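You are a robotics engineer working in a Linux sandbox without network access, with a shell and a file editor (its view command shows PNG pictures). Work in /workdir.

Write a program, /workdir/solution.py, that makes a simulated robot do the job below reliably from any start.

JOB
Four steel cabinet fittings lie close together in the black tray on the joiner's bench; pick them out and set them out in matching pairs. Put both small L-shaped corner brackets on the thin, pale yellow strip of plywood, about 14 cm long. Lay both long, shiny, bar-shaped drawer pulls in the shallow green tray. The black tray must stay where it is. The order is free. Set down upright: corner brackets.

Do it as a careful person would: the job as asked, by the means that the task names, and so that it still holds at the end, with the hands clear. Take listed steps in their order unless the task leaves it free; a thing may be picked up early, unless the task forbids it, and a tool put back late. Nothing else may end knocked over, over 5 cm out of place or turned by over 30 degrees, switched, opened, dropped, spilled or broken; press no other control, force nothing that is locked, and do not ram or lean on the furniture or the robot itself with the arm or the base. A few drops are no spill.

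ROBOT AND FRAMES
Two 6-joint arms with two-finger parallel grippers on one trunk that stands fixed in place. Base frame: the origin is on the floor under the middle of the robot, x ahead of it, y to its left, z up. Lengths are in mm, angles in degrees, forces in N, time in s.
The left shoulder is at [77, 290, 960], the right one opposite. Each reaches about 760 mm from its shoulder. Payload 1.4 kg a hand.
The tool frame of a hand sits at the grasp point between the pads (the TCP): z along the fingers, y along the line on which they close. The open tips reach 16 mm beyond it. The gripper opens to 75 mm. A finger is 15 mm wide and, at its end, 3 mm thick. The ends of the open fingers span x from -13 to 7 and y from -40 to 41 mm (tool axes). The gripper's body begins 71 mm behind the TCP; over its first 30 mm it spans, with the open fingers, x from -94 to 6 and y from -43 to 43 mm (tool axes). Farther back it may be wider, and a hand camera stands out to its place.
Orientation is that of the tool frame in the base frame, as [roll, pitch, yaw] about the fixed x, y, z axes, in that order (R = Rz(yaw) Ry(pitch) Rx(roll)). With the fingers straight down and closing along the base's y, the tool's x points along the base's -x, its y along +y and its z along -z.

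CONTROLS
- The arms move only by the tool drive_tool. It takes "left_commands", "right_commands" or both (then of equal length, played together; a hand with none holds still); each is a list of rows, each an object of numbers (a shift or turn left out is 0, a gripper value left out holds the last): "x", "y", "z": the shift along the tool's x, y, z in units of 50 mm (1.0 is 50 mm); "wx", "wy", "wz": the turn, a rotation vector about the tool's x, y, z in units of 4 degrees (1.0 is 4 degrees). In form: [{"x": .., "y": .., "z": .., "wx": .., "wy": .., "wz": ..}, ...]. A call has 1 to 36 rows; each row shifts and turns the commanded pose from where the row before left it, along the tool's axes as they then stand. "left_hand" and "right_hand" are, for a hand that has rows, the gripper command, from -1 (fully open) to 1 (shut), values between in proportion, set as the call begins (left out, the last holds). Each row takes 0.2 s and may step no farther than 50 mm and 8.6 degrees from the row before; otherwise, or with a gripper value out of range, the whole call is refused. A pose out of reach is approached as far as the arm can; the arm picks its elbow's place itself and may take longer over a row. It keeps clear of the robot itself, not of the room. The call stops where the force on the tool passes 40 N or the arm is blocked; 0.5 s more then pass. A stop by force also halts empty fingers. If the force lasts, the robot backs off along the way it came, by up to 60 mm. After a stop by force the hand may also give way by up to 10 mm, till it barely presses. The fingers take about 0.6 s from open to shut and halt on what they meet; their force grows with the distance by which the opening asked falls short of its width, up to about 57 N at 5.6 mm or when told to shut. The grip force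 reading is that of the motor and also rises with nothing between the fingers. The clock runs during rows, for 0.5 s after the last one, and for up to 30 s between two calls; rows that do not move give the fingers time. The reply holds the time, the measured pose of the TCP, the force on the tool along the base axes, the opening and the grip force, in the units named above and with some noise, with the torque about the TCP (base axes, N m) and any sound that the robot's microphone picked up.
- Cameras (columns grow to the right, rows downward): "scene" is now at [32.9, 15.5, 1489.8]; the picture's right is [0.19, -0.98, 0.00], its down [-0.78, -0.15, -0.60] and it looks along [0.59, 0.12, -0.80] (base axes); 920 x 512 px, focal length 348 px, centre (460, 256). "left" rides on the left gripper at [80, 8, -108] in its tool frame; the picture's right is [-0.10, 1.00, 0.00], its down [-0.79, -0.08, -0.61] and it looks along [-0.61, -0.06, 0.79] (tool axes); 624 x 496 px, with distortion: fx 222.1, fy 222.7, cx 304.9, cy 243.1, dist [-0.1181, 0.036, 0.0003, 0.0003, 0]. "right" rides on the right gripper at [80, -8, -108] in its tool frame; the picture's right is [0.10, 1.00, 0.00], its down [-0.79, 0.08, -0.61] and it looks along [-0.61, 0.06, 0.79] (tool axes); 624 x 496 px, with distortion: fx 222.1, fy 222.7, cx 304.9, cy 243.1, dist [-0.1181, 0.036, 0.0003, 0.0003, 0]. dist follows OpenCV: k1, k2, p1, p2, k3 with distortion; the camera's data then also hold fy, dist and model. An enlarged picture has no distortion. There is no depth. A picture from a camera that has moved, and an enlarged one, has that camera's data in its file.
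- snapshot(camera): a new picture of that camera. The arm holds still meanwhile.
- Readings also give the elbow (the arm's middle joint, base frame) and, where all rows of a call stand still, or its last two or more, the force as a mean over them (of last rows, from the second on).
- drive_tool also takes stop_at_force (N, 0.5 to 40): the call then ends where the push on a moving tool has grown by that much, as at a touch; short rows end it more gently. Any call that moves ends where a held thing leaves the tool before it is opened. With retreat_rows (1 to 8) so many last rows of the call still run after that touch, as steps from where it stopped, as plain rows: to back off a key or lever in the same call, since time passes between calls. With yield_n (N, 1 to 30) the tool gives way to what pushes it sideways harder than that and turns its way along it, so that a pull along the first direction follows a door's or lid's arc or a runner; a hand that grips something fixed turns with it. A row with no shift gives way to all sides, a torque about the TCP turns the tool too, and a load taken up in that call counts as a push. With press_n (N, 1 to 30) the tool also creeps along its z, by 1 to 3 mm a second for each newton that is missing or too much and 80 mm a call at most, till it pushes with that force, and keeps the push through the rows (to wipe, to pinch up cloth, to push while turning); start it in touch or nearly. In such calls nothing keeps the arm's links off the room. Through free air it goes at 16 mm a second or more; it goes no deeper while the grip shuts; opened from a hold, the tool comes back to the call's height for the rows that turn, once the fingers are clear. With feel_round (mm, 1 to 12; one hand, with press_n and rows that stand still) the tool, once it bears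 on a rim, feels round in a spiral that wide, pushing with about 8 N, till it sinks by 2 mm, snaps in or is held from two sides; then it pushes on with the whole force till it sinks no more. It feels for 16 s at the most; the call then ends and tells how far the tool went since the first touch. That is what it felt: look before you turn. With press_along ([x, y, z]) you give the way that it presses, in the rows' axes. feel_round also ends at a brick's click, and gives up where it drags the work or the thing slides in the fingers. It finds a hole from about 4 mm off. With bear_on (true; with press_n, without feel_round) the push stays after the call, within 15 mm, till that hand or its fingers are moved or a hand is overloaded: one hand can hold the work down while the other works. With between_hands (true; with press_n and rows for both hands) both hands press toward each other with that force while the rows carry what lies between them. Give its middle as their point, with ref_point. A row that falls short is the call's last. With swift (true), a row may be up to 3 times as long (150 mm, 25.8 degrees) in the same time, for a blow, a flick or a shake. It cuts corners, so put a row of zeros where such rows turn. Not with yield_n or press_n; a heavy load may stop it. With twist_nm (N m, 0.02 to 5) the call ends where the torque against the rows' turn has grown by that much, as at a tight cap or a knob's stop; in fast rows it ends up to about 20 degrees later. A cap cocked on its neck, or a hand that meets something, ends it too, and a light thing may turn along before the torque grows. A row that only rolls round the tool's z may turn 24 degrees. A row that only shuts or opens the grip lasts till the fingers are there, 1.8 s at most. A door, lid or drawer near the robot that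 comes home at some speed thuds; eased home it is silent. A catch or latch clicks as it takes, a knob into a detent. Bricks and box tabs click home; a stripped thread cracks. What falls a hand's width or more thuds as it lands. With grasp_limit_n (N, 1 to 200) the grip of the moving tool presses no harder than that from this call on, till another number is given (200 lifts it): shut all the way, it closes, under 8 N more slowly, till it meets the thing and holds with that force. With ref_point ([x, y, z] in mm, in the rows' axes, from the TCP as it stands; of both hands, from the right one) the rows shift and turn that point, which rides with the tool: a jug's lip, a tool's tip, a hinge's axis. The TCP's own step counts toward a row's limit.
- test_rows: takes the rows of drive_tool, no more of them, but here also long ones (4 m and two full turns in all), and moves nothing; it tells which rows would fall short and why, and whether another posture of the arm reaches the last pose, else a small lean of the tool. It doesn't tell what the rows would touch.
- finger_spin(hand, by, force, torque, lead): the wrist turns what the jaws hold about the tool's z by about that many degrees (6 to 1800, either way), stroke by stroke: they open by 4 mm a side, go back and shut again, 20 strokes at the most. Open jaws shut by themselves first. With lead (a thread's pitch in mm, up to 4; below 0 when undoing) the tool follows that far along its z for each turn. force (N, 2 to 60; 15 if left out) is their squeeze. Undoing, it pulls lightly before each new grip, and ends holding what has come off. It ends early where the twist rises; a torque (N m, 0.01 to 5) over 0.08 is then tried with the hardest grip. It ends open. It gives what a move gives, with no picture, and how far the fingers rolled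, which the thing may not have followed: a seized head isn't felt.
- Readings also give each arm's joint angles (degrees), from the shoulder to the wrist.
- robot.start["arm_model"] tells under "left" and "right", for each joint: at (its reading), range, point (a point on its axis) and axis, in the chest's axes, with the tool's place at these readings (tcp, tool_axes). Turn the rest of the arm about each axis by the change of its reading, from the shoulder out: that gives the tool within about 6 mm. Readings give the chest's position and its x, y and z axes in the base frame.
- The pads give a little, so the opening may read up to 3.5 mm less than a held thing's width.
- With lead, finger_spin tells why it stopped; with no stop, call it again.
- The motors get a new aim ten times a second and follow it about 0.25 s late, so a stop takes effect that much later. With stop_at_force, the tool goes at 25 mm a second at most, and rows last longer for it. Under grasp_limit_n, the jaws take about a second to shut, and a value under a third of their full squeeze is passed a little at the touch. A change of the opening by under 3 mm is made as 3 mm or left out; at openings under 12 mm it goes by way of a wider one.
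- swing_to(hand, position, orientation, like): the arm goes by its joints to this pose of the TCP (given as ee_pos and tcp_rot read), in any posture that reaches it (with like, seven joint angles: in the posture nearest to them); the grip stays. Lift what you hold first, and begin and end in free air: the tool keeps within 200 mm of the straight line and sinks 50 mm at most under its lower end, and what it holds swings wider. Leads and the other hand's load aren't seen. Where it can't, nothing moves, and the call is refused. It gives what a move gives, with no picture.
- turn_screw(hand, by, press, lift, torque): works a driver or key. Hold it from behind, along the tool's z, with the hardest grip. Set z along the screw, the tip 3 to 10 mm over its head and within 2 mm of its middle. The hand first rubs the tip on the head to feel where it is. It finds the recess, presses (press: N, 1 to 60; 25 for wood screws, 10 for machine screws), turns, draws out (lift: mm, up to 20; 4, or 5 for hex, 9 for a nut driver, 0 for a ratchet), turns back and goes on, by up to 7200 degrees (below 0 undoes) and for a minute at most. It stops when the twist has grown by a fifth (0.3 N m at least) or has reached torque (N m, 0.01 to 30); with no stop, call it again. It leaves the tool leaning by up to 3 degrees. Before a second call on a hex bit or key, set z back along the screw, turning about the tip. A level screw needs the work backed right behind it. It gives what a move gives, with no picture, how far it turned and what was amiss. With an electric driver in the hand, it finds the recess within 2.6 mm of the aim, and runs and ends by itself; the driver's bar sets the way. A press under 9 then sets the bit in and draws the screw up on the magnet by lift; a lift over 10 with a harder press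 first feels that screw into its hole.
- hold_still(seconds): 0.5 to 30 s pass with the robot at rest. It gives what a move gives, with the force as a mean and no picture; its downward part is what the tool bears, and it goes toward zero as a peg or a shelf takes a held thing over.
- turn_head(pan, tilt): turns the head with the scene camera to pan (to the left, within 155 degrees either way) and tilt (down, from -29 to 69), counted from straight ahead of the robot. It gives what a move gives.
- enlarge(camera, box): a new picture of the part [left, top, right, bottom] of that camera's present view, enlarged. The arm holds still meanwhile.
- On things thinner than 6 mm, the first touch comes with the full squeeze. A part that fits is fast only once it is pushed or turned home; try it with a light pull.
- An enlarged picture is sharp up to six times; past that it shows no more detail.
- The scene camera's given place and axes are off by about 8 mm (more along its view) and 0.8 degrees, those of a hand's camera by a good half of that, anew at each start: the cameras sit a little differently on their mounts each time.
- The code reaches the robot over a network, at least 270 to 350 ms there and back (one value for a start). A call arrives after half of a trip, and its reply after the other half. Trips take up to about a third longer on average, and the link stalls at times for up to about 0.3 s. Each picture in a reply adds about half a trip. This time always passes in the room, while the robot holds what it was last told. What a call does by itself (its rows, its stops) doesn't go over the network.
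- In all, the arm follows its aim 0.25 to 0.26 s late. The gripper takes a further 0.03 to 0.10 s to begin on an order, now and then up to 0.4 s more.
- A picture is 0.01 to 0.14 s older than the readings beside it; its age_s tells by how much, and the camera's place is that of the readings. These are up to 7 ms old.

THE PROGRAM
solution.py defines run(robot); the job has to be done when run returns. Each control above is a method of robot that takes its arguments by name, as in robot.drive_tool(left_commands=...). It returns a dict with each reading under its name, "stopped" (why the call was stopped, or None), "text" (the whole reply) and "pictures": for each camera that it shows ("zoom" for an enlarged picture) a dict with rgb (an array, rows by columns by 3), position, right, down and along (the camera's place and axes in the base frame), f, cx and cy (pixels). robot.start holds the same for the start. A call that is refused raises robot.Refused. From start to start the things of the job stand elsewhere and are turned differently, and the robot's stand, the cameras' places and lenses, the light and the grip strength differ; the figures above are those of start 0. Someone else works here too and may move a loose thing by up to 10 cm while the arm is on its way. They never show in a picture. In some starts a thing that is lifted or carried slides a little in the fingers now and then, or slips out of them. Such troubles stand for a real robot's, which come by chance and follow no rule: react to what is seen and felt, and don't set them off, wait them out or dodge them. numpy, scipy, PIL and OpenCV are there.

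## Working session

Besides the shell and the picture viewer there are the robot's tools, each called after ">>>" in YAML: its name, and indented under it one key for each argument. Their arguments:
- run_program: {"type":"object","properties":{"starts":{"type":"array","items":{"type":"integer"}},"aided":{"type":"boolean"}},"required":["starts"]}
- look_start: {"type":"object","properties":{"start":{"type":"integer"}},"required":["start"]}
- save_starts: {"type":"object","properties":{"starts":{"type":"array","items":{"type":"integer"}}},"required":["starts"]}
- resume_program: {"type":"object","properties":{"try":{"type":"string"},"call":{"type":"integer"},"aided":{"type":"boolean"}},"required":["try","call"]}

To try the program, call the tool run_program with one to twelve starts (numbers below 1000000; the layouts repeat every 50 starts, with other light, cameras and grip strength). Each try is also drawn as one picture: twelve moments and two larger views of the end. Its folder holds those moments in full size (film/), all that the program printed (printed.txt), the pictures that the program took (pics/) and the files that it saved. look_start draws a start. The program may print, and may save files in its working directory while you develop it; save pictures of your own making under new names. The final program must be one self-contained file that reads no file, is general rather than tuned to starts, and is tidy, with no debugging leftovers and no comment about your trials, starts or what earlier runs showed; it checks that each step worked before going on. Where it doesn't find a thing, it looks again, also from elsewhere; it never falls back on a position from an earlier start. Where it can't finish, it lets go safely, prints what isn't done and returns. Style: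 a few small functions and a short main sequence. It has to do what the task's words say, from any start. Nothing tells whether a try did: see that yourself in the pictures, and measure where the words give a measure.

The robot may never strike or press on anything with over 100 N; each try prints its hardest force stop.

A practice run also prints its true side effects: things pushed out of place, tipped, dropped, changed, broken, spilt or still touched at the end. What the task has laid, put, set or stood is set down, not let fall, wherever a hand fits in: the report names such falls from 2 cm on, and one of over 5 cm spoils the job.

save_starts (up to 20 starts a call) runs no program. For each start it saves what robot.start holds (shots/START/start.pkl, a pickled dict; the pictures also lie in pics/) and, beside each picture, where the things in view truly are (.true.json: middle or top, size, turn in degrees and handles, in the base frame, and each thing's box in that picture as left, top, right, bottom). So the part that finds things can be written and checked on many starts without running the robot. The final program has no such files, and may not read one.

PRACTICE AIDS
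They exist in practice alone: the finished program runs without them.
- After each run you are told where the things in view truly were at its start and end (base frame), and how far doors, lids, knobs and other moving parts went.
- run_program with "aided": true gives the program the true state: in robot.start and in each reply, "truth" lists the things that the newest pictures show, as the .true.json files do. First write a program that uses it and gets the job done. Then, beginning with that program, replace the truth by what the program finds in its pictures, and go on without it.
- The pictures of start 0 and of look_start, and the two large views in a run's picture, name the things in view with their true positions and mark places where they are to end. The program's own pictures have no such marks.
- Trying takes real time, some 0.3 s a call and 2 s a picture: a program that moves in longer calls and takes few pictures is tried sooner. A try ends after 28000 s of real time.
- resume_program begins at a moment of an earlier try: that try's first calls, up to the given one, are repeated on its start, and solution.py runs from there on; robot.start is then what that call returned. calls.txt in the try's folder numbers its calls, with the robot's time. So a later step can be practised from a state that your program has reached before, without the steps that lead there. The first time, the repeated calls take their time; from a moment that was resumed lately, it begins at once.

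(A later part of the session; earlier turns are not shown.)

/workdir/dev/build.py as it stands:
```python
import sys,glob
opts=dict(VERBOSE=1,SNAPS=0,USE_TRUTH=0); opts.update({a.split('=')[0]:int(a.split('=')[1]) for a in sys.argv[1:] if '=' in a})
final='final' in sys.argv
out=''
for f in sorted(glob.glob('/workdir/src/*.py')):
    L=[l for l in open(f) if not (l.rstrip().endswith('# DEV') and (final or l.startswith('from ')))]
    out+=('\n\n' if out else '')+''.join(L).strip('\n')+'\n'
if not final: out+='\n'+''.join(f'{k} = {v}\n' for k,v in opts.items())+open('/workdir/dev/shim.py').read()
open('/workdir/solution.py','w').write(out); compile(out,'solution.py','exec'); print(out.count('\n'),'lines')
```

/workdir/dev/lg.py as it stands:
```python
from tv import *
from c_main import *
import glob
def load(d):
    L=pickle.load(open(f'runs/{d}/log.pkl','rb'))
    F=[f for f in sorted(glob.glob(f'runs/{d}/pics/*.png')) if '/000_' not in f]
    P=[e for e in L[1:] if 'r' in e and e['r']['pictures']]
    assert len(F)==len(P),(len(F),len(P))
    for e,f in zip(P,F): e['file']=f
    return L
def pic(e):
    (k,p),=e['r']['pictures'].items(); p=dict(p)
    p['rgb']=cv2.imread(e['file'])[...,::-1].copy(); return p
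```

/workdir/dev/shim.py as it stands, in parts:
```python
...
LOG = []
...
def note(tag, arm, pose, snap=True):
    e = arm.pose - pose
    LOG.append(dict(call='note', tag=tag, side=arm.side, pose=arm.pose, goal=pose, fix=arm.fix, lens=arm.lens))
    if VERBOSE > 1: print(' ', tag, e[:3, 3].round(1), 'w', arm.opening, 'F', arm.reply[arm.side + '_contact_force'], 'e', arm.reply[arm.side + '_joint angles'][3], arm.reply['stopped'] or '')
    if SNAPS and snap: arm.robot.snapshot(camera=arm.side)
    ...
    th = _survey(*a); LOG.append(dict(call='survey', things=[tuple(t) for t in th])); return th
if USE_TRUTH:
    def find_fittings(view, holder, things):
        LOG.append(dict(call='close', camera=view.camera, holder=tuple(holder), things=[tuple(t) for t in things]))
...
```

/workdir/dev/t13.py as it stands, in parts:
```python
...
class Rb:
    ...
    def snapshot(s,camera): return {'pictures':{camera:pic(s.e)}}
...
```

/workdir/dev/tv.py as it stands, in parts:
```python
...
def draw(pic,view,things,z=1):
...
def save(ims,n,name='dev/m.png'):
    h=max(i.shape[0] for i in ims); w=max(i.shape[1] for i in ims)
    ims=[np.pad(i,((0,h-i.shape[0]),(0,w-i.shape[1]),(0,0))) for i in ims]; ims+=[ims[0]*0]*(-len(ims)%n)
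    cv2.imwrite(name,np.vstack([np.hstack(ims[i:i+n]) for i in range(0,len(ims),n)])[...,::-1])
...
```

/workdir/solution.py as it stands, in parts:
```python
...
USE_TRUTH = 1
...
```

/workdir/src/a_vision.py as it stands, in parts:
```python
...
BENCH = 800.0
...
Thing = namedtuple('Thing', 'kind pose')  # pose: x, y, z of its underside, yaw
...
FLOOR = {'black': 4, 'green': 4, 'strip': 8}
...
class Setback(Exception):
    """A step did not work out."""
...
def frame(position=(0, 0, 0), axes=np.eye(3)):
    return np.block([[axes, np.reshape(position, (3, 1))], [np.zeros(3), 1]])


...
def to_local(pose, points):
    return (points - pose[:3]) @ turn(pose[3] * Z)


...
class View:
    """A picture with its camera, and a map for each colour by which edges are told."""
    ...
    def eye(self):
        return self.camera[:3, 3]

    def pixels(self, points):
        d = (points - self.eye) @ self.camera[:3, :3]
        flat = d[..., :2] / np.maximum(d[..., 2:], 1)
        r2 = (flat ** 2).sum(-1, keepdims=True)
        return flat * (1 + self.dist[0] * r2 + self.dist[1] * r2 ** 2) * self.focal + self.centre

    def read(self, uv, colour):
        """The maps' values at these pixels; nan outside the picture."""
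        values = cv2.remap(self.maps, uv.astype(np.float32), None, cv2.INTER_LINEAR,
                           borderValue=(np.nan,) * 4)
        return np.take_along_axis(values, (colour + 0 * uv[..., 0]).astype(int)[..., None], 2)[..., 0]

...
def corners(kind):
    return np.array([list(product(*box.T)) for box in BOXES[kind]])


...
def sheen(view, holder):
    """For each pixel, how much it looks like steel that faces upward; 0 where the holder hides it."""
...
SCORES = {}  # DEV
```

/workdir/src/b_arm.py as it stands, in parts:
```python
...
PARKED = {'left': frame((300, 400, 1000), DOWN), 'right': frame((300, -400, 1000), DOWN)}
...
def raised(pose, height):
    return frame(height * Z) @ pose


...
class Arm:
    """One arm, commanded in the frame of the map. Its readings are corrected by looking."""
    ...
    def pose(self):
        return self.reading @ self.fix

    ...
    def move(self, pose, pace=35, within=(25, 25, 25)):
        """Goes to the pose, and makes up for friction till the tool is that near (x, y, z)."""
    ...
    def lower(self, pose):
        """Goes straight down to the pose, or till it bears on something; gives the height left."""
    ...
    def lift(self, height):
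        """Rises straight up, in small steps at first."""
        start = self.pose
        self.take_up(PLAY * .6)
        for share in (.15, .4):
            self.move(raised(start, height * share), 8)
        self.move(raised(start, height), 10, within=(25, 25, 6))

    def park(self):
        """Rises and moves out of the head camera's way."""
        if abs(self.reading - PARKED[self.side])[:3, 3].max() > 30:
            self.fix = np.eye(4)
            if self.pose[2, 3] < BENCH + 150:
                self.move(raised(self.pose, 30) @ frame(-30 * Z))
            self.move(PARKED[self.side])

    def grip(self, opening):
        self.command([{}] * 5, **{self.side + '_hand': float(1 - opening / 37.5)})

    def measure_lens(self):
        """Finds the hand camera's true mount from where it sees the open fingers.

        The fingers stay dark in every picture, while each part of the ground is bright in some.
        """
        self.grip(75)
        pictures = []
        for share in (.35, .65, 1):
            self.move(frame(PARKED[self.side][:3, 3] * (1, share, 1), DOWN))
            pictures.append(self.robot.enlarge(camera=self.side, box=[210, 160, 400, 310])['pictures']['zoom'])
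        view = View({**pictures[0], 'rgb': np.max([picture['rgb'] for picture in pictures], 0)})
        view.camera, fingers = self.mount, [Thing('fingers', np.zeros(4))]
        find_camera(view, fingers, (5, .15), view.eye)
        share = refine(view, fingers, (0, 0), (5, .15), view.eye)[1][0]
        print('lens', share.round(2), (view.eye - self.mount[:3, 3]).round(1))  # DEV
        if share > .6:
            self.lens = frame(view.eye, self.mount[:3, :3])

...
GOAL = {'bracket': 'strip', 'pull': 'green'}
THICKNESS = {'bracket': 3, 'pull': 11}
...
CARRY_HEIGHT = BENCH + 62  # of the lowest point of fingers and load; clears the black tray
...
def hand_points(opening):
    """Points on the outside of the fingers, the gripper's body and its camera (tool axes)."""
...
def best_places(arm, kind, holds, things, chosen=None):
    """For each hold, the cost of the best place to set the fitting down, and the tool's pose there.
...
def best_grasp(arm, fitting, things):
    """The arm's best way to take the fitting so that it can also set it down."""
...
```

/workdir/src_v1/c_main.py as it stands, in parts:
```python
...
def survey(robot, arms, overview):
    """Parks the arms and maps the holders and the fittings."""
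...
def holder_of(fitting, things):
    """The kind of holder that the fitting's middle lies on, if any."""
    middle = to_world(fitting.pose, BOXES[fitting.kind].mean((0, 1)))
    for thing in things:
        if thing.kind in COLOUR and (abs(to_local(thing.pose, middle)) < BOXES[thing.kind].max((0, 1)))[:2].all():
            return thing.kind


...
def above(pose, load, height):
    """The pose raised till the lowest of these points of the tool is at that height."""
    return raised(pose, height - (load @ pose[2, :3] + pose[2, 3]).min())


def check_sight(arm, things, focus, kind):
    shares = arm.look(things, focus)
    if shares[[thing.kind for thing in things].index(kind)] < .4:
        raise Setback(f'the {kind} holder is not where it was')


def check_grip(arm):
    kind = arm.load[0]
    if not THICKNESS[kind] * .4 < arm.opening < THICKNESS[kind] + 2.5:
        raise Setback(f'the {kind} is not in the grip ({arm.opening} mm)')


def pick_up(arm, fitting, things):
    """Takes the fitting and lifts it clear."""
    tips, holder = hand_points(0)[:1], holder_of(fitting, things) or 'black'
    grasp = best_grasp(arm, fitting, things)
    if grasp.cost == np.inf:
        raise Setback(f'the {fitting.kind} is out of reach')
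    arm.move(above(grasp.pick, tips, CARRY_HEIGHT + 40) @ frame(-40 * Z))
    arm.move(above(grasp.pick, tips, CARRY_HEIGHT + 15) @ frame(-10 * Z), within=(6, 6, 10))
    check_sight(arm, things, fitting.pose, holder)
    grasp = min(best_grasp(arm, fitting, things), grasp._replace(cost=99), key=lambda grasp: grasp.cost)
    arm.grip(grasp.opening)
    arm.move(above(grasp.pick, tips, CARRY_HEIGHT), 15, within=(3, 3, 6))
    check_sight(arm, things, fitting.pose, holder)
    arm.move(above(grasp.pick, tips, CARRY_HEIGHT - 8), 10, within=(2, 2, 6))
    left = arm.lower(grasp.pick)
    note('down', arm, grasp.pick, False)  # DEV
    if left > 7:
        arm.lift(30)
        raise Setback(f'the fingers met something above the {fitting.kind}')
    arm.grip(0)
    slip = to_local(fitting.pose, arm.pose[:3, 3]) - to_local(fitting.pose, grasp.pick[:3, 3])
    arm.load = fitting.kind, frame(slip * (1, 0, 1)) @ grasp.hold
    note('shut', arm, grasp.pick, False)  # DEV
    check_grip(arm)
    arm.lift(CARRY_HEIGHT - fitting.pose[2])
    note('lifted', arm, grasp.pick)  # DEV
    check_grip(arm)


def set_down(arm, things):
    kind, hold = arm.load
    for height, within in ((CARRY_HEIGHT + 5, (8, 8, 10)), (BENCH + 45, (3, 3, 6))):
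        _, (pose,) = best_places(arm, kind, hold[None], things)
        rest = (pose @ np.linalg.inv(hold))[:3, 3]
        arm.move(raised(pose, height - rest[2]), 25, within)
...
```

```bash
cd /workdir && python3 - <<'EOF'
s=open('src/b_arm.py').read()
a=s.index("    def park(self"); b=s.index("    def grip(self")
s=s[:a]+'''    def park(self):
        """Rises and moves out of the head camera's way."""
        if abs(self.reading - PARKED[self.side])[:3, 3].max() > 30:
            if self.pose[2, 3] < BENCH + 70:
                self.lift(BENCH + 95 - self.pose[2, 3])
            self.fix = np.eye(4)
            if self.pose[2, 3] < BENCH + 150:
                self.move(raised(self.pose, 30) @ frame(-30 * Z))
            self.move(PARKED[self.side])

'''+s[b:]
open('src/b_arm.py','w').write(s)
s=open('src/c_main.py').read()
a=s.index("def check_grip(")
s=s[:a]+'''def check_grip(arm):
    kind = arm.load[0]
    if arm.opening < THICKNESS[kind] * .4:
        arm.load = None
        raise Setback(f'the {kind} has slipped out')


def pick_up(arm, fitting, things):
    """Takes the fitting and lifts it clear."""
    tips, holder = hand_points(0)[:1], holder_of(fitting, things) or 'black'
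    grasp = best_grasp(arm, fitting, things)
    if grasp.cost == np.inf:
        raise Setback(f'the {fitting.kind} is out of reach')
    arm.move(above(grasp.pick, tips, CARRY_HEIGHT + 40) @ frame(-40 * Z))
    arm.move(above(grasp.pick, tips, CARRY_HEIGHT + 15) @ frame(-10 * Z), within=(6, 6, 10))
    check_sight(arm, things, fitting.pose, holder)
    grasp = min(best_grasp(arm, fitting, things), grasp._replace(cost=99), key=lambda grasp: grasp.cost)
    arm.grip(grasp.opening)
    arm.move(above(grasp.pick, tips, CARRY_HEIGHT), 15, within=(3, 3, 6))
    check_sight(arm, things, fitting.pose, holder)
    arm.move(above(grasp.pick, tips, CARRY_HEIGHT - 8), 10, within=(2, 2, 6))
    left = arm.lower(grasp.pick)
    note('down', arm, grasp.pick, False)  # DEV
    if left > 9:
        raise Setback(f'the fingers met something above the {fitting.kind}')
    arm.grip(0)
    note('shut', arm, grasp.pick, False)  # DEV
    if not .4 * THICKNESS[fitting.kind] < arm.opening < THICKNESS[fitting.kind] + 2.5:
        arm.grip(grasp.opening)
        raise Setback(f'the fingers did not close on the {fitting.kind}')
    offset = to_local(fitting.pose, arm.pose[:3, 3]) - to_local(fitting.pose, grasp.pick[:3, 3])
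    arm.load = fitting.kind, frame(offset * (1, 0, 1)) @ grasp.hold
    arm.lift(CARRY_HEIGHT - fitting.pose[2])
    note('lifted', arm, grasp.pick)  # DEV
    check_grip(arm)


def set_down(arm, things):
    """Carries the load to its holder, lowers it till it rests, and lets go."""
    kind, hold = arm.load
    load = (corners(kind).reshape(-1, 3) - hold[:3, 3]) @ hold[:3, :3]
    _, (pose,) = best_places(arm, kind, hold[None], things)
    arm.move(above(pose, load, CARRY_HEIGHT + 5), 25, within=(8, 8, 10))
    check_grip(arm)
    check_sight(arm, things, pose[:3, 3], GOAL[kind])
    _, (pose,) = best_places(arm, kind, hold[None], things, pose)
    arm.move(above(pose, load, CARRY_HEIGHT), 25, within=(6, 6, 10))
    arm.move(above(pose, load, BENCH + 45), 15, within=(3, 3, 6))
    check_sight(arm, things, pose[:3, 3], GOAL[kind])
    arm.move(raised(pose, 30), 10, within=(2, 2, 6))
    left = arm.lower(raised(pose, -1))
    note('placed', arm, pose, False)  # DEV
    check_grip(arm)
    if left > 20 or abs(arm.pose - pose)[:2, 3].max() > 10:
        raise Setback(f'the {kind} did not come down on its place')
    arm.grip(THICKNESS[kind] + 11)
    arm.load = None
    note('opened', arm, pose, False)  # DEV
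    arm.lift(CARRY_HEIGHT - BENCH - FLOOR[GOAL[kind]])


def run(robot):
    arms = [Arm(robot, side) for side in PARKED]
    robot.turn_head(pan=0, tilt=54)
    for arm in arms:
        arm.measure_lens()
    overview = robot.snapshot(camera='scene')['pictures']['scene']
    for _ in range(8):
        try:
            things = survey(robot, arms, View(overview))
            todo = [t for t in things if t.kind in GOAL and holder_of(t, things) != GOAL[t.kind]]
            arm = next((arm for arm in arms if arm.load), None)
            if not arm:
                if not todo:
                    print('found', len(things) - 3)  # DEV
                    return
                arm, fitting = min(product(arms, todo), key=lambda job: best_grasp(*job, things).cost)
                print(arm.side[0], fitting.kind, len(things) - 3, end='; ')  # DEV
                pick_up(arm, fitting, things)
                things = [t for t in things if t is not fitting]
            set_down(arm, things)
        except Setback as setback:
            print(setback)
'''
open('src/c_main.py','w').write(s)
s=open('src/b_arm.py').read()
s=s.replace("        print('lens', share.round(2), (view.eye - self.mount[:3, 3]).round(1))  # DEV\n","        share > .7 or print('lens', share.round(2), (view.eye - self.mount[:3, 3]).round(1))  # DEV\n")
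open('src/b_arm.py','w').write(s)
s=open('dev/shim.py').read()
s=s.replace("if USE_TRUTH:\n    def find_fittings","""_ff = find_fittings
def find_fittings(view, holder, things):
    F = _ff(view, holder, things)
    LOG.append(dict(call='close', camera=view.camera, holder=tuple(holder), things=[tuple(t) for t in things], found=[(tuple(f), SCORES[id(f)][0]) for f in F]))
    return F
if USE_TRUTH:
    def find_fittings""")
open('dev/shim.py','w').write(s)
EOF
python3 dev/build.py VERBOSE=1 SNAPS=0 USE_TRUTH=0
```

```text
908 lines
```

>>> run_program:
  starts: [106,107,109,112,113,119,126,136,137,139,143,149]
  aided: false

```text
start 106: the program ran to its end; ended at 346 s after 170 calls; force stops 0; side effects: none; picture: runs/011_start106/film.png
truly, at the start (base frame, mm): corner bracket middle [496.0, 57.0, 824.0], turned 0.0 degrees; plywood shim middle [503.0, -141.0, 804.0], turned 126.0 degrees; corner bracket middle [556.0, 57.0, 824.0], turned 0.0 degrees; steel drawer pull middle [530.0, 90.0, 809.0], turned 0.0 degrees; kit tray top [504.0, 225.0, 804.0], turned 174.0 degrees; steel drawer pull middle [535.0, 124.0, 809.0], turned 0.0 degrees; kit tray middle [504.0, 225.0, 815.0], turned 174.0 degrees; screw tray middle [540.0, 90.0, 822.0], turned 0.0 degrees; ash caul middle [610.0, 350.0, 817.0], turned -5.0 degrees
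truly, at the end (base frame, mm): corner bracket middle [521.0, -169.0, 828.0], turned -54.0 degrees; plywood shim middle [503.0, -141.0, 804.0], turned 126.0 degrees; corner bracket middle [481.0, -115.0, 828.0], turned 37.0 degrees; steel drawer pull middle [503.0, 209.0, 809.0], turned -6.0 degrees; kit tray top [504.0, 225.0, 804.0], turned 174.0 degrees; steel drawer pull middle [507.0, 252.0, 809.0], turned -6.0 degrees; kit tray middle [504.0, 225.0, 815.0], turned 174.0 degrees; ash caul middle [610.0, 350.0, 817.0], turned -5.0 degrees; mitred rail middle [654.0, -513.0, 822.0], turned 33.0 degrees; screw tray middle [540.0, 90.0, 822.0], turned 0.0 degrees; bed slat middle [694.0, 520.0, 848.0], turned -4.0 degrees; bed slat middle [705.0, 470.0, 820.0], turned -4.0 degrees
l pull 4; l bracket 4; l pull 4; r bracket 4; found 4
cpu 108 s

start 107: the program ran to its end; ended at 355 s after 180 calls; force stops 0; side effects: none; picture: runs/011_start107/film.png
truly, at the start (base frame, mm): corner bracket middle [496.0, 7.0, 824.0], turned 0.0 degrees; plywood shim middle [546.0, -150.0, 804.0], turned -3.0 degrees; corner bracket middle [556.0, 7.0, 824.0], turned 0.0 degrees; steel drawer pull middle [530.0, 40.0, 809.0], turned 0.0 degrees; kit tray top [540.0, 170.0, 804.0], turned 0.0 degrees; steel drawer pull middle [535.0, 74.0, 809.0], turned 0.0 degrees; kit tray middle [540.0, 170.0, 815.0], turned 0.0 degrees; screw tray middle [540.0, 40.0, 822.0], turned 0.0 degrees; ash caul middle [610.0, 300.0, 817.0], turned -5.0 degrees
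truly, at the end (base frame, mm): corner bracket middle [514.0, -151.0, 828.0], turned -4.0 degrees; plywood shim middle [546.0, -150.0, 804.0], turned -3.0 degrees; corner bracket middle [584.0, -152.0, 828.0], turned -3.0 degrees; steel drawer pull middle [540.0, 154.0, 809.0], turned 0.0 degrees; kit tray top [540.0, 170.0, 804.0], turned 0.0 degrees; steel drawer pull middle [541.0, 196.0, 809.0], turned 0.0 degrees; ash caul middle [610.0, 300.0, 817.0], turned -5.0 degrees; kit tray middle [540.0, 170.0, 815.0], turned 0.0 degrees; mitred rail middle [654.0, -563.0, 822.0], turned 33.0 degrees; bed slat middle [694.0, 470.0, 848.0], turned -4.0 degrees; bed slat middle [705.0, 420.0, 820.0], turned -4.0 degrees
l pull 4; r bracket 4; l pull 4; r bracket 4; found 4
cpu 111 s

start 109: the program ran to its end; ended at 405 s after 198 calls; force stops 0; side effects: none; picture: runs/011_start109/film.png
truly, at the start (base frame, mm): corner bracket middle [496.0, 7.0, 824.0], turned 0.0 degrees; plywood shim middle [561.0, -199.0, 804.0], turned -94.0 degrees; corner bracket middle [556.0, 7.0, 824.0], turned 0.0 degrees; steel drawer pull middle [530.0, 40.0, 809.0], turned 0.0 degrees; kit tray top [540.0, 170.0, 804.0], turned 0.0 degrees; steel drawer pull middle [535.0, 74.0, 809.0], turned 0.0 degrees; screw tray middle [540.0, 40.0, 822.0], turned 0.0 degrees; kit tray middle [540.0, 170.0, 815.0], turned 0.0 degrees; ash caul middle [610.0, 300.0, 817.0], turned -5.0 degrees
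truly, at the end (base frame, mm): corner bracket middle [568.0, -232.0, 828.0], turned -93.0 degrees; plywood shim middle [562.0, -199.0, 804.0], turned -94.0 degrees; corner bracket middle [565.0, -166.0, 828.0], turned -93.0 degrees; steel drawer pull middle [542.0, 154.0, 809.0], turned 0.0 degrees; kit tray top [540.0, 170.0, 804.0], turned 0.0 degrees; steel drawer pull middle [542.0, 197.0, 809.0], turned 0.0 degrees; ash caul middle [610.0, 300.0, 817.0], turned -5.0 degrees; kit tray middle [540.0, 170.0, 815.0], turned 0.0 degrees; mitred rail middle [654.0, -563.0, 822.0], turned 33.0 degrees; bed slat middle [694.0, 470.0, 848.0], turned -4.0 degrees; bed slat middle [705.0, 420.0, 820.0], turned -4.0 degrees
l pull 4; r bracket 4; l pull 4; r bracket 4; l pull 5; the pull is out of reach
l pull 5; the pull is out of reach
l pull 5; the pull is out of reach
no room is left for a pull
cpu 136 s

start 112: the program ran to its end; ended at 392 s after 188 calls; force stops 0; side effects: none; picture: runs/011_start112/film.png
truly, at the start (base frame, mm): corner bracket middle [446.0, 7.0, 824.0], turned 0.0 degrees; plywood shim middle [499.0, -106.0, 804.0], turned -84.0 degrees; corner bracket middle [506.0, 7.0, 824.0], turned 0.0 degrees; steel drawer pull middle [480.0, 40.0, 809.0], turned 0.0 degrees; kit tray top [490.0, 170.0, 804.0], turned 0.0 degrees; steel drawer pull middle [485.0, 74.0, 809.0], turned 0.0 degrees; kit tray middle [490.0, 170.0, 815.0], turned 0.0 degrees; screw tray middle [490.0, 40.0, 822.0], turned 0.0 degrees; ash caul middle [560.0, 300.0, 817.0], turned -5.0 degrees
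truly, at the end (base frame, mm): corner bracket middle [496.0, -74.0, 828.0], turned -84.0 degrees; plywood shim middle [499.0, -106.0, 804.0], turned -84.0 degrees; corner bracket middle [508.0, -138.0, 828.0], turned -84.0 degrees; steel drawer pull middle [489.0, 196.0, 809.0], turned 0.0 degrees; kit tray top [490.0, 169.0, 804.0], turned 0.0 degrees; steel drawer pull middle [491.0, 157.0, 809.0], turned 0.0 degrees; ash caul middle [560.0, 300.0, 817.0], turned -5.0 degrees; kit tray middle [490.0, 169.0, 815.0], turned 0.0 degrees; bed slat middle [644.0, 470.0, 848.0], turned -4.0 degrees; mitred rail middle [604.0, -563.0, 822.0], turned 33.0 degrees; bed slat middle [655.0, 420.0, 820.0], turned -4.0 degrees; bed slat middle [657.0, 488.0, 820.0], turned -4.0 degrees; bed slat middle [670.0, 520.0, 864.0], turned -4.0 degrees; bed slat middle [654.0, 588.0, 864.0], turned -4.0 degrees; bed slat middle [644.0, 606.0, 848.0], turned -4.0 degrees; bed slat middle [655.0, 638.0, 880.0], turned -4.0 degrees
r bracket 4; l pull 4; r bracket 4; l pull 5; no room is left for a pull
no room is left for a pull
no room is left for a pull
no room is left for a pull
cpu 141 s

start 113: the program ran to its end; ended at 486 s after 233 calls; force stops 0; side effects: none; picture: runs/011_start113/film.png
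truly, at the start (base frame, mm): corner bracket middle [446.0, -43.0, 824.0], turned 0.0 degrees; plywood shim middle [391.0, -168.0, 804.0], turned 102.0 degrees; corner bracket middle [506.0, -43.0, 824.0], turned 0.0 degrees; steel drawer pull middle [480.0, -10.0, 809.0], turned 0.0 degrees; kit tray top [498.0, 126.0, 804.0], turned 1.0 degrees; steel drawer pull middle [485.0, 24.0, 809.0], turned 0.0 degrees; kit tray middle [498.0, 126.0, 815.0], turned 1.0 degrees; screw tray middle [490.0, -10.0, 822.0], turned 0.0 degrees; ash caul middle [560.0, 250.0, 817.0], turned -5.0 degrees
truly, at the end (base frame, mm): corner bracket middle [446.0, -43.0, 824.0], turned 1.0 degrees; plywood shim middle [391.0, -168.0, 804.0], turned 102.0 degrees; corner bracket middle [400.0, -200.0, 828.0], turned -79.0 degrees; steel drawer pull middle [500.0, 151.0, 809.0], turned 1.0 degrees; kit tray top [498.0, 126.0, 804.0], turned 1.0 degrees; steel drawer pull middle [485.0, 24.0, 809.0], turned 0.0 degrees; screw tray middle [490.0, -10.0, 822.0], turned 0.0 degrees; kit tray middle [498.0, 126.0, 815.0], turned 1.0 degrees; ash caul middle [560.0, 250.0, 817.0], turned -5.0 degrees; glue cup middle [800.0, 60.0, 825.0], turned 0.0 degrees; bed slat middle [644.0, 420.0, 848.0], turned -4.0 degrees; bed slat middle [655.0, 370.0, 820.0], turned -4.0 degrees; bed slat middle [670.0, 470.0, 864.0], turned -4.0 degrees; bed slat middle [657.0, 438.0, 820.0], turned -4.0 degrees; bed slat middle [654.0, 538.0, 864.0], turned -4.0 degrees; bed slat middle [644.0, 556.0, 848.0], turned -4.0 degrees
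r bracket 4; l pull 4; r bracket 4; the fingers did not close on the bracket
r bracket 4; the fingers did not close on the bracket
r bracket 4; the fingers did not close on the bracket
r bracket 4; the fingers did not close on the bracket
r bracket 4; the fingers did not close on the bracket
r bracket 4; the fingers did not close on the bracket
cpu 162 s

start 119: the program ran to its end; ended at 366 s after 181 calls; force stops 0; side effects: none; picture: runs/011_start119/film.png
truly, at the start (base frame, mm): corner bracket middle [446.0, 57.0, 824.0], turned 0.0 degrees; plywood shim middle [366.0, -79.0, 804.0], turned -150.0 degrees; corner bracket middle [506.0, 57.0, 824.0], turned 0.0 degrees; steel drawer pull middle [480.0, 90.0, 809.0], turned 0.0 degrees; kit tray top [490.0, 220.0, 804.0], turned 0.0 degrees; steel drawer pull middle [485.0, 124.0, 809.0], turned 0.0 degrees; kit tray middle [490.0, 220.0, 815.0], turned 0.0 degrees; screw tray middle [490.0, 90.0, 822.0], turned 0.0 degrees; ash caul middle [560.0, 350.0, 817.0], turned -5.0 degrees
truly, at the end (base frame, mm): corner bracket middle [394.0, -64.0, 828.0], turned 31.0 degrees; plywood shim middle [366.0, -79.0, 804.0], turned -150.0 degrees; corner bracket middle [338.0, -100.0, 828.0], turned 31.0 degrees; steel drawer pull middle [493.0, 245.0, 809.0], turned -1.0 degrees; kit tray top [490.0, 220.0, 804.0], turned 0.0 degrees; steel drawer pull middle [493.0, 203.0, 809.0], turned 0.0 degrees; ash caul middle [560.0, 350.0, 817.0], turned -5.0 degrees; kit tray middle [490.0, 220.0, 815.0], turned 0.0 degrees; mitred rail middle [604.0, -513.0, 822.0], turned 33.0 degrees; bed slat middle [644.0, 520.0, 848.0], turned -4.0 degrees; screw tray middle [490.0, 91.0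, 822.0], turned 0.0 degrees; bed slat middle [655.0, 470.0, 820.0], turned -4.0 degrees; bed slat middle [657.0, 538.0, 820.0], turned -4.0 degrees; bed slat middle [670.0, 570.0, 864.0], turned -4.0 degrees
l bracket 4; l pull 4; l bracket 4; l pull 4; the pull is out of reach
l pull 4; found 4
cpu 116 s

start 126: the program ran to its end; ended at 361 s after 181 calls; force stops 0; side effects: none; picture: runs/011_start126/film.png
truly, at the start (base frame, mm): corner bracket middle [496.0, 7.0, 824.0], turned 0.0 degrees; plywood shim middle [616.0, -86.0, 804.0], turned 168.0 degrees; corner bracket middle [556.0, 7.0, 824.0], turned 0.0 degrees; steel drawer pull middle [530.0, 40.0, 809.0], turned 0.0 degrees; kit tray top [576.0, 176.0, 804.0], turned 179.0 degrees; steel drawer pull middle [535.0, 74.0, 809.0], turned 0.0 degrees; screw tray middle [540.0, 40.0, 822.0], turned 0.0 degrees; kit tray middle [576.0, 176.0, 815.0], turned 179.0 degrees; ash caul middle [610.0, 300.0, 817.0], turned -5.0 degrees
truly, at the end (base frame, mm): corner bracket middle [591.0, -82.0, 828.0], turned -12.0 degrees; plywood shim middle [616.0, -86.0, 804.0], turned 168.0 degrees; corner bracket middle [649.0, -91.0, 828.0], turned -95.0 degrees; steel drawer pull middle [577.0, 159.0, 809.0], turned -2.0 degrees; kit tray top [576.0, 176.0, 804.0], turned 179.0 degrees; steel drawer pull middle [577.0, 202.0, 809.0], turned -2.0 degrees; ash caul middle [610.0, 300.0, 817.0], turned -5.0 degrees; kit tray middle [576.0, 176.0, 815.0], turned 179.0 degrees; mitred rail middle [654.0, -563.0, 822.0], turned 33.0 degrees; bed slat middle [694.0, 470.0, 848.0], turned -4.0 degrees; bed slat middle [705.0, 420.0, 820.0], turned -4.0 degrees
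l pull 4; r bracket 4; l pull 4; r bracket 4; found 4
cpu 103 s

start 136: the program ran to its end; ended at 352 s after 180 calls; force stops 0; side effects: none; picture: runs/011_start136/film.png
truly, at the start (base frame, mm): corner bracket middle [546.0, -43.0, 824.0], turned 0.0 degrees; plywood shim middle [547.0, -231.0, 804.0], turned 178.0 degrees; corner bracket middle [606.0, -43.0, 824.0], turned 0.0 degrees; steel drawer pull middle [580.0, -10.0, 809.0], turned 0.0 degrees; steel drawer pull middle [585.0, 24.0, 809.0], turned 0.0 degrees; screw tray middle [590.0, -10.0, 822.0], turned 0.0 degrees
truly, at the end (base frame, mm): corner bracket middle [572.0, -233.0, 828.0], turned -93.0 degrees; plywood shim middle [547.0, -231.0, 804.0], turned 178.0 degrees; corner bracket middle [516.0, -231.0, 828.0], turned -91.0 degrees; steel drawer pull middle [696.0, 144.0, 809.0], turned -2.0 degrees; kit tray top [696.0, 119.0, 804.0], turned 178.0 degrees; steel drawer pull middle [698.0, 101.0, 809.0], turned -1.0 degrees; ash caul middle [660.0, 250.0, 817.0], turned -5.0 degrees
r bracket 4; l pull 4; r bracket 4; l pull 4; found 4
cpu 101 s

start 137: the program ran to its end; ended at 431 s after 200 calls; force stops 0; side effects: none; picture: runs/011_start137/film.png
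truly, at the start (base frame, mm): corner bracket middle [446.0, -43.0, 824.0], turned 0.0 degrees; plywood shim middle [340.0, -97.0, 804.0], turned 79.0 degrees; corner bracket middle [506.0, -43.0, 824.0], turned 0.0 degrees; steel drawer pull middle [480.0, -10.0, 809.0], turned 0.0 degrees; kit tray top [490.0, 120.0, 804.0], turned 0.0 degrees; steel drawer pull middle [485.0, 24.0, 809.0], turned 0.0 degrees; kit tray middle [490.0, 120.0, 815.0], turned 0.0 degrees; screw tray middle [490.0, -10.0, 822.0], turned 0.0 degrees; ash caul middle [560.0, 250.0, 817.0], turned -5.0 degrees
truly, at the end (base frame, mm): corner bracket middle [348.0, -66.0, 828.0], turned -100.0 degrees; plywood shim middle [340.0, -98.0, 804.0], turned 79.0 degrees; corner bracket middle [339.0, -134.0, 828.0], turned -101.0 degrees; steel drawer pull middle [491.0, 146.0, 809.0], turned -1.0 degrees; kit tray top [490.0, 120.0, 804.0], turned 0.0 degrees; steel drawer pull middle [491.0, 104.0, 809.0], turned -1.0 degrees; ash caul middle [560.0, 250.0, 817.0], turned -5.0 degrees; bed slat middle [644.0, 420.0, 848.0], turned -4.0 degrees; kit tray middle [490.0, 120.0, 815.0], turned 0.0 degrees; bed slat middle [655.0, 370.0, 820.0], turned -4.0 degrees; bed slat middle [670.0, 470.0, 864.0], turned -4.0 degrees; bed slat middle [657.0, 438.0, 820.0], turned -4.0 degrees; bed slat middle [654.0, 538.0, 864.0], turned -4.0 degrees; bed slat middle [644.0, 556.0, 848.0], turned -4.0 degrees; mitred rail middle [604.0, -613.0, 822.0], turned 33.0 degrees; bed slat middle [655.0, 588.0, 880.0], turned -4.0 degrees
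r bracket 4; l pull 4; r bracket 4; l pull 5; the fingers met something above the pull
l pull 5; no room is left for a pull
no room is left for a pull
no room is left for a pull
cpu 157 s

start 139: the program ran to its end; ended at 304 s after 146 calls; force stops 0; side effects: none; picture: runs/011_start139/film.png
truly, at the start (base frame, mm): corner bracket middle [446.0, 57.0, 824.0], turned 0.0 degrees; plywood shim middle [359.0, 25.0, 804.0], turned -97.0 degrees; corner bracket middle [506.0, 57.0, 824.0], turned 0.0 degrees; steel drawer pull middle [480.0, 90.0, 809.0], turned 0.0 degrees; kit tray top [412.0, 229.0, 804.0], turned 1.0 degrees; steel drawer pull middle [485.0, 124.0, 809.0], turned 0.0 degrees; kit tray middle [412.0, 229.0, 815.0], turned 1.0 degrees; screw tray middle [490.0, 90.0, 822.0], turned 0.0 degrees; ash caul middle [560.0, 350.0, 817.0], turned -5.0 degrees
truly, at the end (base frame, mm): corner bracket middle [360.0, -9.0, 828.0], turned -96.0 degrees; plywood shim middle [360.0, 25.0, 804.0], turned -97.0 degrees; corner bracket middle [371.0, 52.0, 828.0], turned 85.0 degrees; steel drawer pull middle [412.0, 254.0, 809.0], turned 1.0 degrees; kit tray top [412.0, 229.0, 804.0], turned 1.0 degrees; steel drawer pull middle [485.0, 125.0, 809.0], turned 0.0 degrees; kit tray middle [412.0, 229.0, 815.0], turned 1.0 degrees; ash caul middle [560.0, 350.0, 817.0], turned -5.0 degrees; mitred rail middle [604.0, -513.0, 822.0], turned 33.0 degrees; bed slat middle [644.0, 520.0, 848.0], turned -4.0 degrees; bed slat middle [655.0, 470.0, 820.0], turned -4.0 degrees; screw tray middle [490.0, 91.0, 822.0], turned 0.0 degrees; bed slat middle [657.0, 538.0, 820.0], turned -4.0 degrees; bed slat middle [670.0, 570.0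, 864.0], turned -4.0 degrees
l bracket 4; l pull 4; r bracket 4; l pull 4; the pull is out of reach
l pull 4; the pull is out of reach
l pull 4; the pull is out of reach
l pull 4; the pull is out of reach
l pull 4; the pull is out of reach
cpu 115 s

start 143: the program ran to its end; ended at 376 s after 193 calls; force stops 0; side effects: none; picture: runs/011_start143/film.png
truly, at the start (base frame, mm): corner bracket middle [546.0, 7.0, 824.0], turned 0.0 degrees; plywood shim middle [498.0, -185.0, 804.0], turned -158.0 degrees; corner bracket middle [606.0, 7.0, 824.0], turned 0.0 degrees; steel drawer pull middle [580.0, 40.0, 809.0], turned 0.0 degrees; kit tray top [590.0, 170.0, 804.0], turned 0.0 degrees; steel drawer pull middle [585.0, 74.0, 809.0], turned 0.0 degrees; screw tray middle [590.0, 40.0, 822.0], turned 0.0 degrees; kit tray middle [590.0, 170.0, 815.0], turned 0.0 degrees
truly, at the end (base frame, mm): corner bracket middle [527.0, -174.0, 828.0], turned -69.0 degrees; plywood shim middle [498.0, -185.0, 804.0], turned -158.0 degrees; corner bracket middle [476.0, -211.0, 828.0], turned 22.0 degrees; steel drawer pull middle [594.0, 154.0, 809.0], turned 0.0 degrees; kit tray top [590.0, 170.0, 804.0], turned 0.0 degrees; steel drawer pull middle [592.0, 194.0, 809.0], turned 0.0 degrees; ash caul middle [660.0, 300.0, 817.0], turned -5.0 degrees; kit tray middle [590.0, 170.0, 815.0], turned 0.0 degrees
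l pull 4; r bracket 4; l pull 4; l bracket 4; found 4
cpu 106 s

start 149: the program ran to its end; ended at 352 s after 180 calls; force stops 0; side effects: none; picture: runs/011_start149/film.png
truly, at the start (base frame, mm): corner bracket middle [496.0, 7.0, 824.0], turned 0.0 degrees; plywood shim middle [609.0, -134.0, 804.0], turned 154.0 degrees; corner bracket middle [556.0, 7.0, 824.0], turned 0.0 degrees; steel drawer pull middle [530.0, 40.0, 809.0], turned 0.0 degrees; kit tray top [540.0, 170.0, 804.0], turned 0.0 degrees; steel drawer pull middle [535.0, 74.0, 809.0], turned 0.0 degrees; kit tray middle [540.0, 170.0, 815.0], turned 0.0 degrees; screw tray middle [540.0, 40.0, 822.0], turned 0.0 degrees; ash caul middle [610.0, 300.0, 817.0], turned -5.0 degrees
truly, at the end (base frame, mm): corner bracket middle [581.0, -120.0, 828.0], turned -27.0 degrees; plywood shim middle [610.0, -134.0, 804.0], turned 154.0 degrees; corner bracket middle [651.0, -142.0, 828.0], turned -22.0 degrees; steel drawer pull middle [543.0, 154.0, 809.0], turned 0.0 degrees; kit tray top [540.0, 170.0, 804.0], turned 0.0 degrees; steel drawer pull middle [540.0, 196.0, 809.0], turned 0.0 degrees; ash caul middle [610.0, 300.0, 817.0], turned -5.0 degrees; kit tray middle [540.0, 170.0, 815.0], turned 0.0 degrees; mitred rail middle [654.0, -563.0, 822.0], turned 33.0 degrees; bed slat middle [694.0, 470.0, 848.0], turned -4.0 degrees; bed slat middle [705.0, 420.0, 820.0], turned -4.0 degrees
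l pull 4; r bracket 4; l pull 4; r bracket 4; found 4
cpu 110 s
```

```bash
cd /workdir && cat > dev/sv.py <<'EOF'
# shows the close views of given surveys with what was found: RUN:survey:holder
from lg import *
ims=[]
for a in sys.argv[1:]:
    d,k,j=a.split(':'); L=load(d); C=[i for i,e in enumerate(L) if e['call']=='close']; i=C[int(k)*3+int(j)]; e=L[i]
    p=pic(L[i-1]); v=View(p); v.camera=e['camera']; h=Thing(*e['holder']); F=[Thing(*f) for f,_ in e['found']]
    print(a,'holder',h.pose.round(1),[(f[0],to_local(h.pose,f[1][:3])[:2].round(1).tolist(),round((f[1][3]-h.pose[3])%360),round(s)) for f,s in e['found']])
    ev=((sheen(v,h)+1)*100).astype(np.uint8); uv=v.pixels(h.pose[:3]+[0,0,20]).astype(int); x0=max(uv[0]-250,0)
    ims+=[cv2.resize(x[:,x0:x0+500],None,fx=.7,fy=.7) for x in (draw(p,v,F+[h]),np.dstack([ev]*3))]
save(ims,4)
EOF
python3 dev/sv.py 011_start109:4:1 011_start112:3:1 011_start137:3:1 011_start113:2:1 011_start139:3:1 011_start119:3:1
```

```text
011_start109:4:1 holder [545.5  31.9 800.    0.4] []
011_start112:3:1 holder [493.1  41.3 800.    0.3] [('pull', [-5.4, 22.9], 360, 1175)]
011_start137:3:1 holder [504.1  -5.9 800.    0. ] [('pull', [-5.7, 22.4], 0, 1143)]
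011_start113:2:1 holder [499.7  -6.5 800.   -0. ] [('pull', [-5.6, 22.6], 0, 1136), ('bracket', [-25.2, -9.8], 181, 472)]
011_start139:3:1 holder [485.9  88.6 800.    1. ] [('pull', [-5.3, 23.1], 360, 1159)]
011_start119:3:1 holder [503.1  95.7 800.    0.1] [('pull', [-5.2, 23.2], 360, 1146)]
```

View /workdir/dev/m.png

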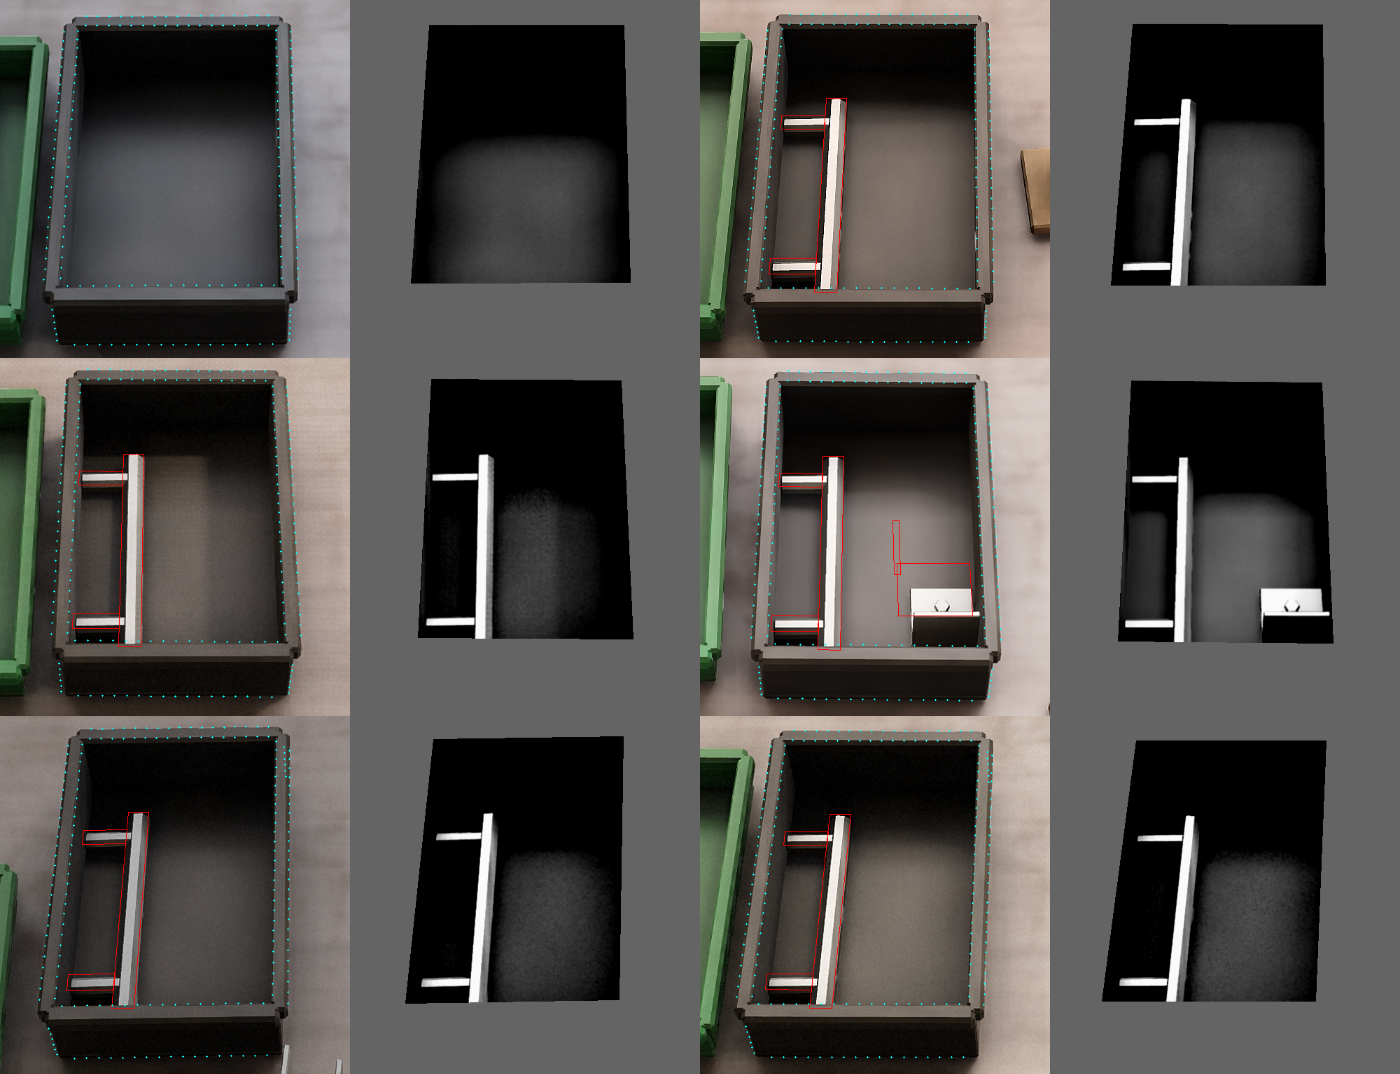

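```bash
cd /workdir && python3 dev/sv.py 011_start109:4:2 011_start112:3:2 011_start137:3:2 011_start109:4:0 011_start143:4:2 011_start149:4:2
```

```text
011_start109:4:2 holder [ 570.6 -209.   800.    86.7] [('pull', [-3.6, 15.1], 186, 621), ('bracket', [52.5, 1.6], 90, 629), ('bracket', [-13.3, -5.5], 90, 536)]
011_start112:3:2 holder [ 502.7 -106.5  800.    95.9] [('pull', [-2.8, 14.2], 184, 630), ('bracket', [51.3, 0.3], 90, 675), ('bracket', [-13.1, -5.2], 90, 570)]
011_start137:3:2 holder [ 355.9  -94.4  800.  -100.5] [('pull', [5.8, -13.5], 2, 634), ('bracket', [-50.9, -0.2], 273, 799), ('bracket', [33.0, -18.4], 1, 769)]
011_start109:4:0 holder [544.7 158.3 800.    0.3] [('pull', [1.7, 13.4], 1, 1245), ('pull', [1.3, -26.6], 0, 1217)]
011_start143:4:2 holder [ 497.1 -197.4  800.    21.2] [('bracket', [30.5, 18.6], 180, 1234), ('bracket', [-49.4, -15.0], 270, 1135)]
011_start149:4:2 holder [ 602.3 -131.8  800.   -25.4] [('bracket', [-51.3, -0.5], 270, 644), ('bracket', [21.9, 9.3], 274, 343)]
```

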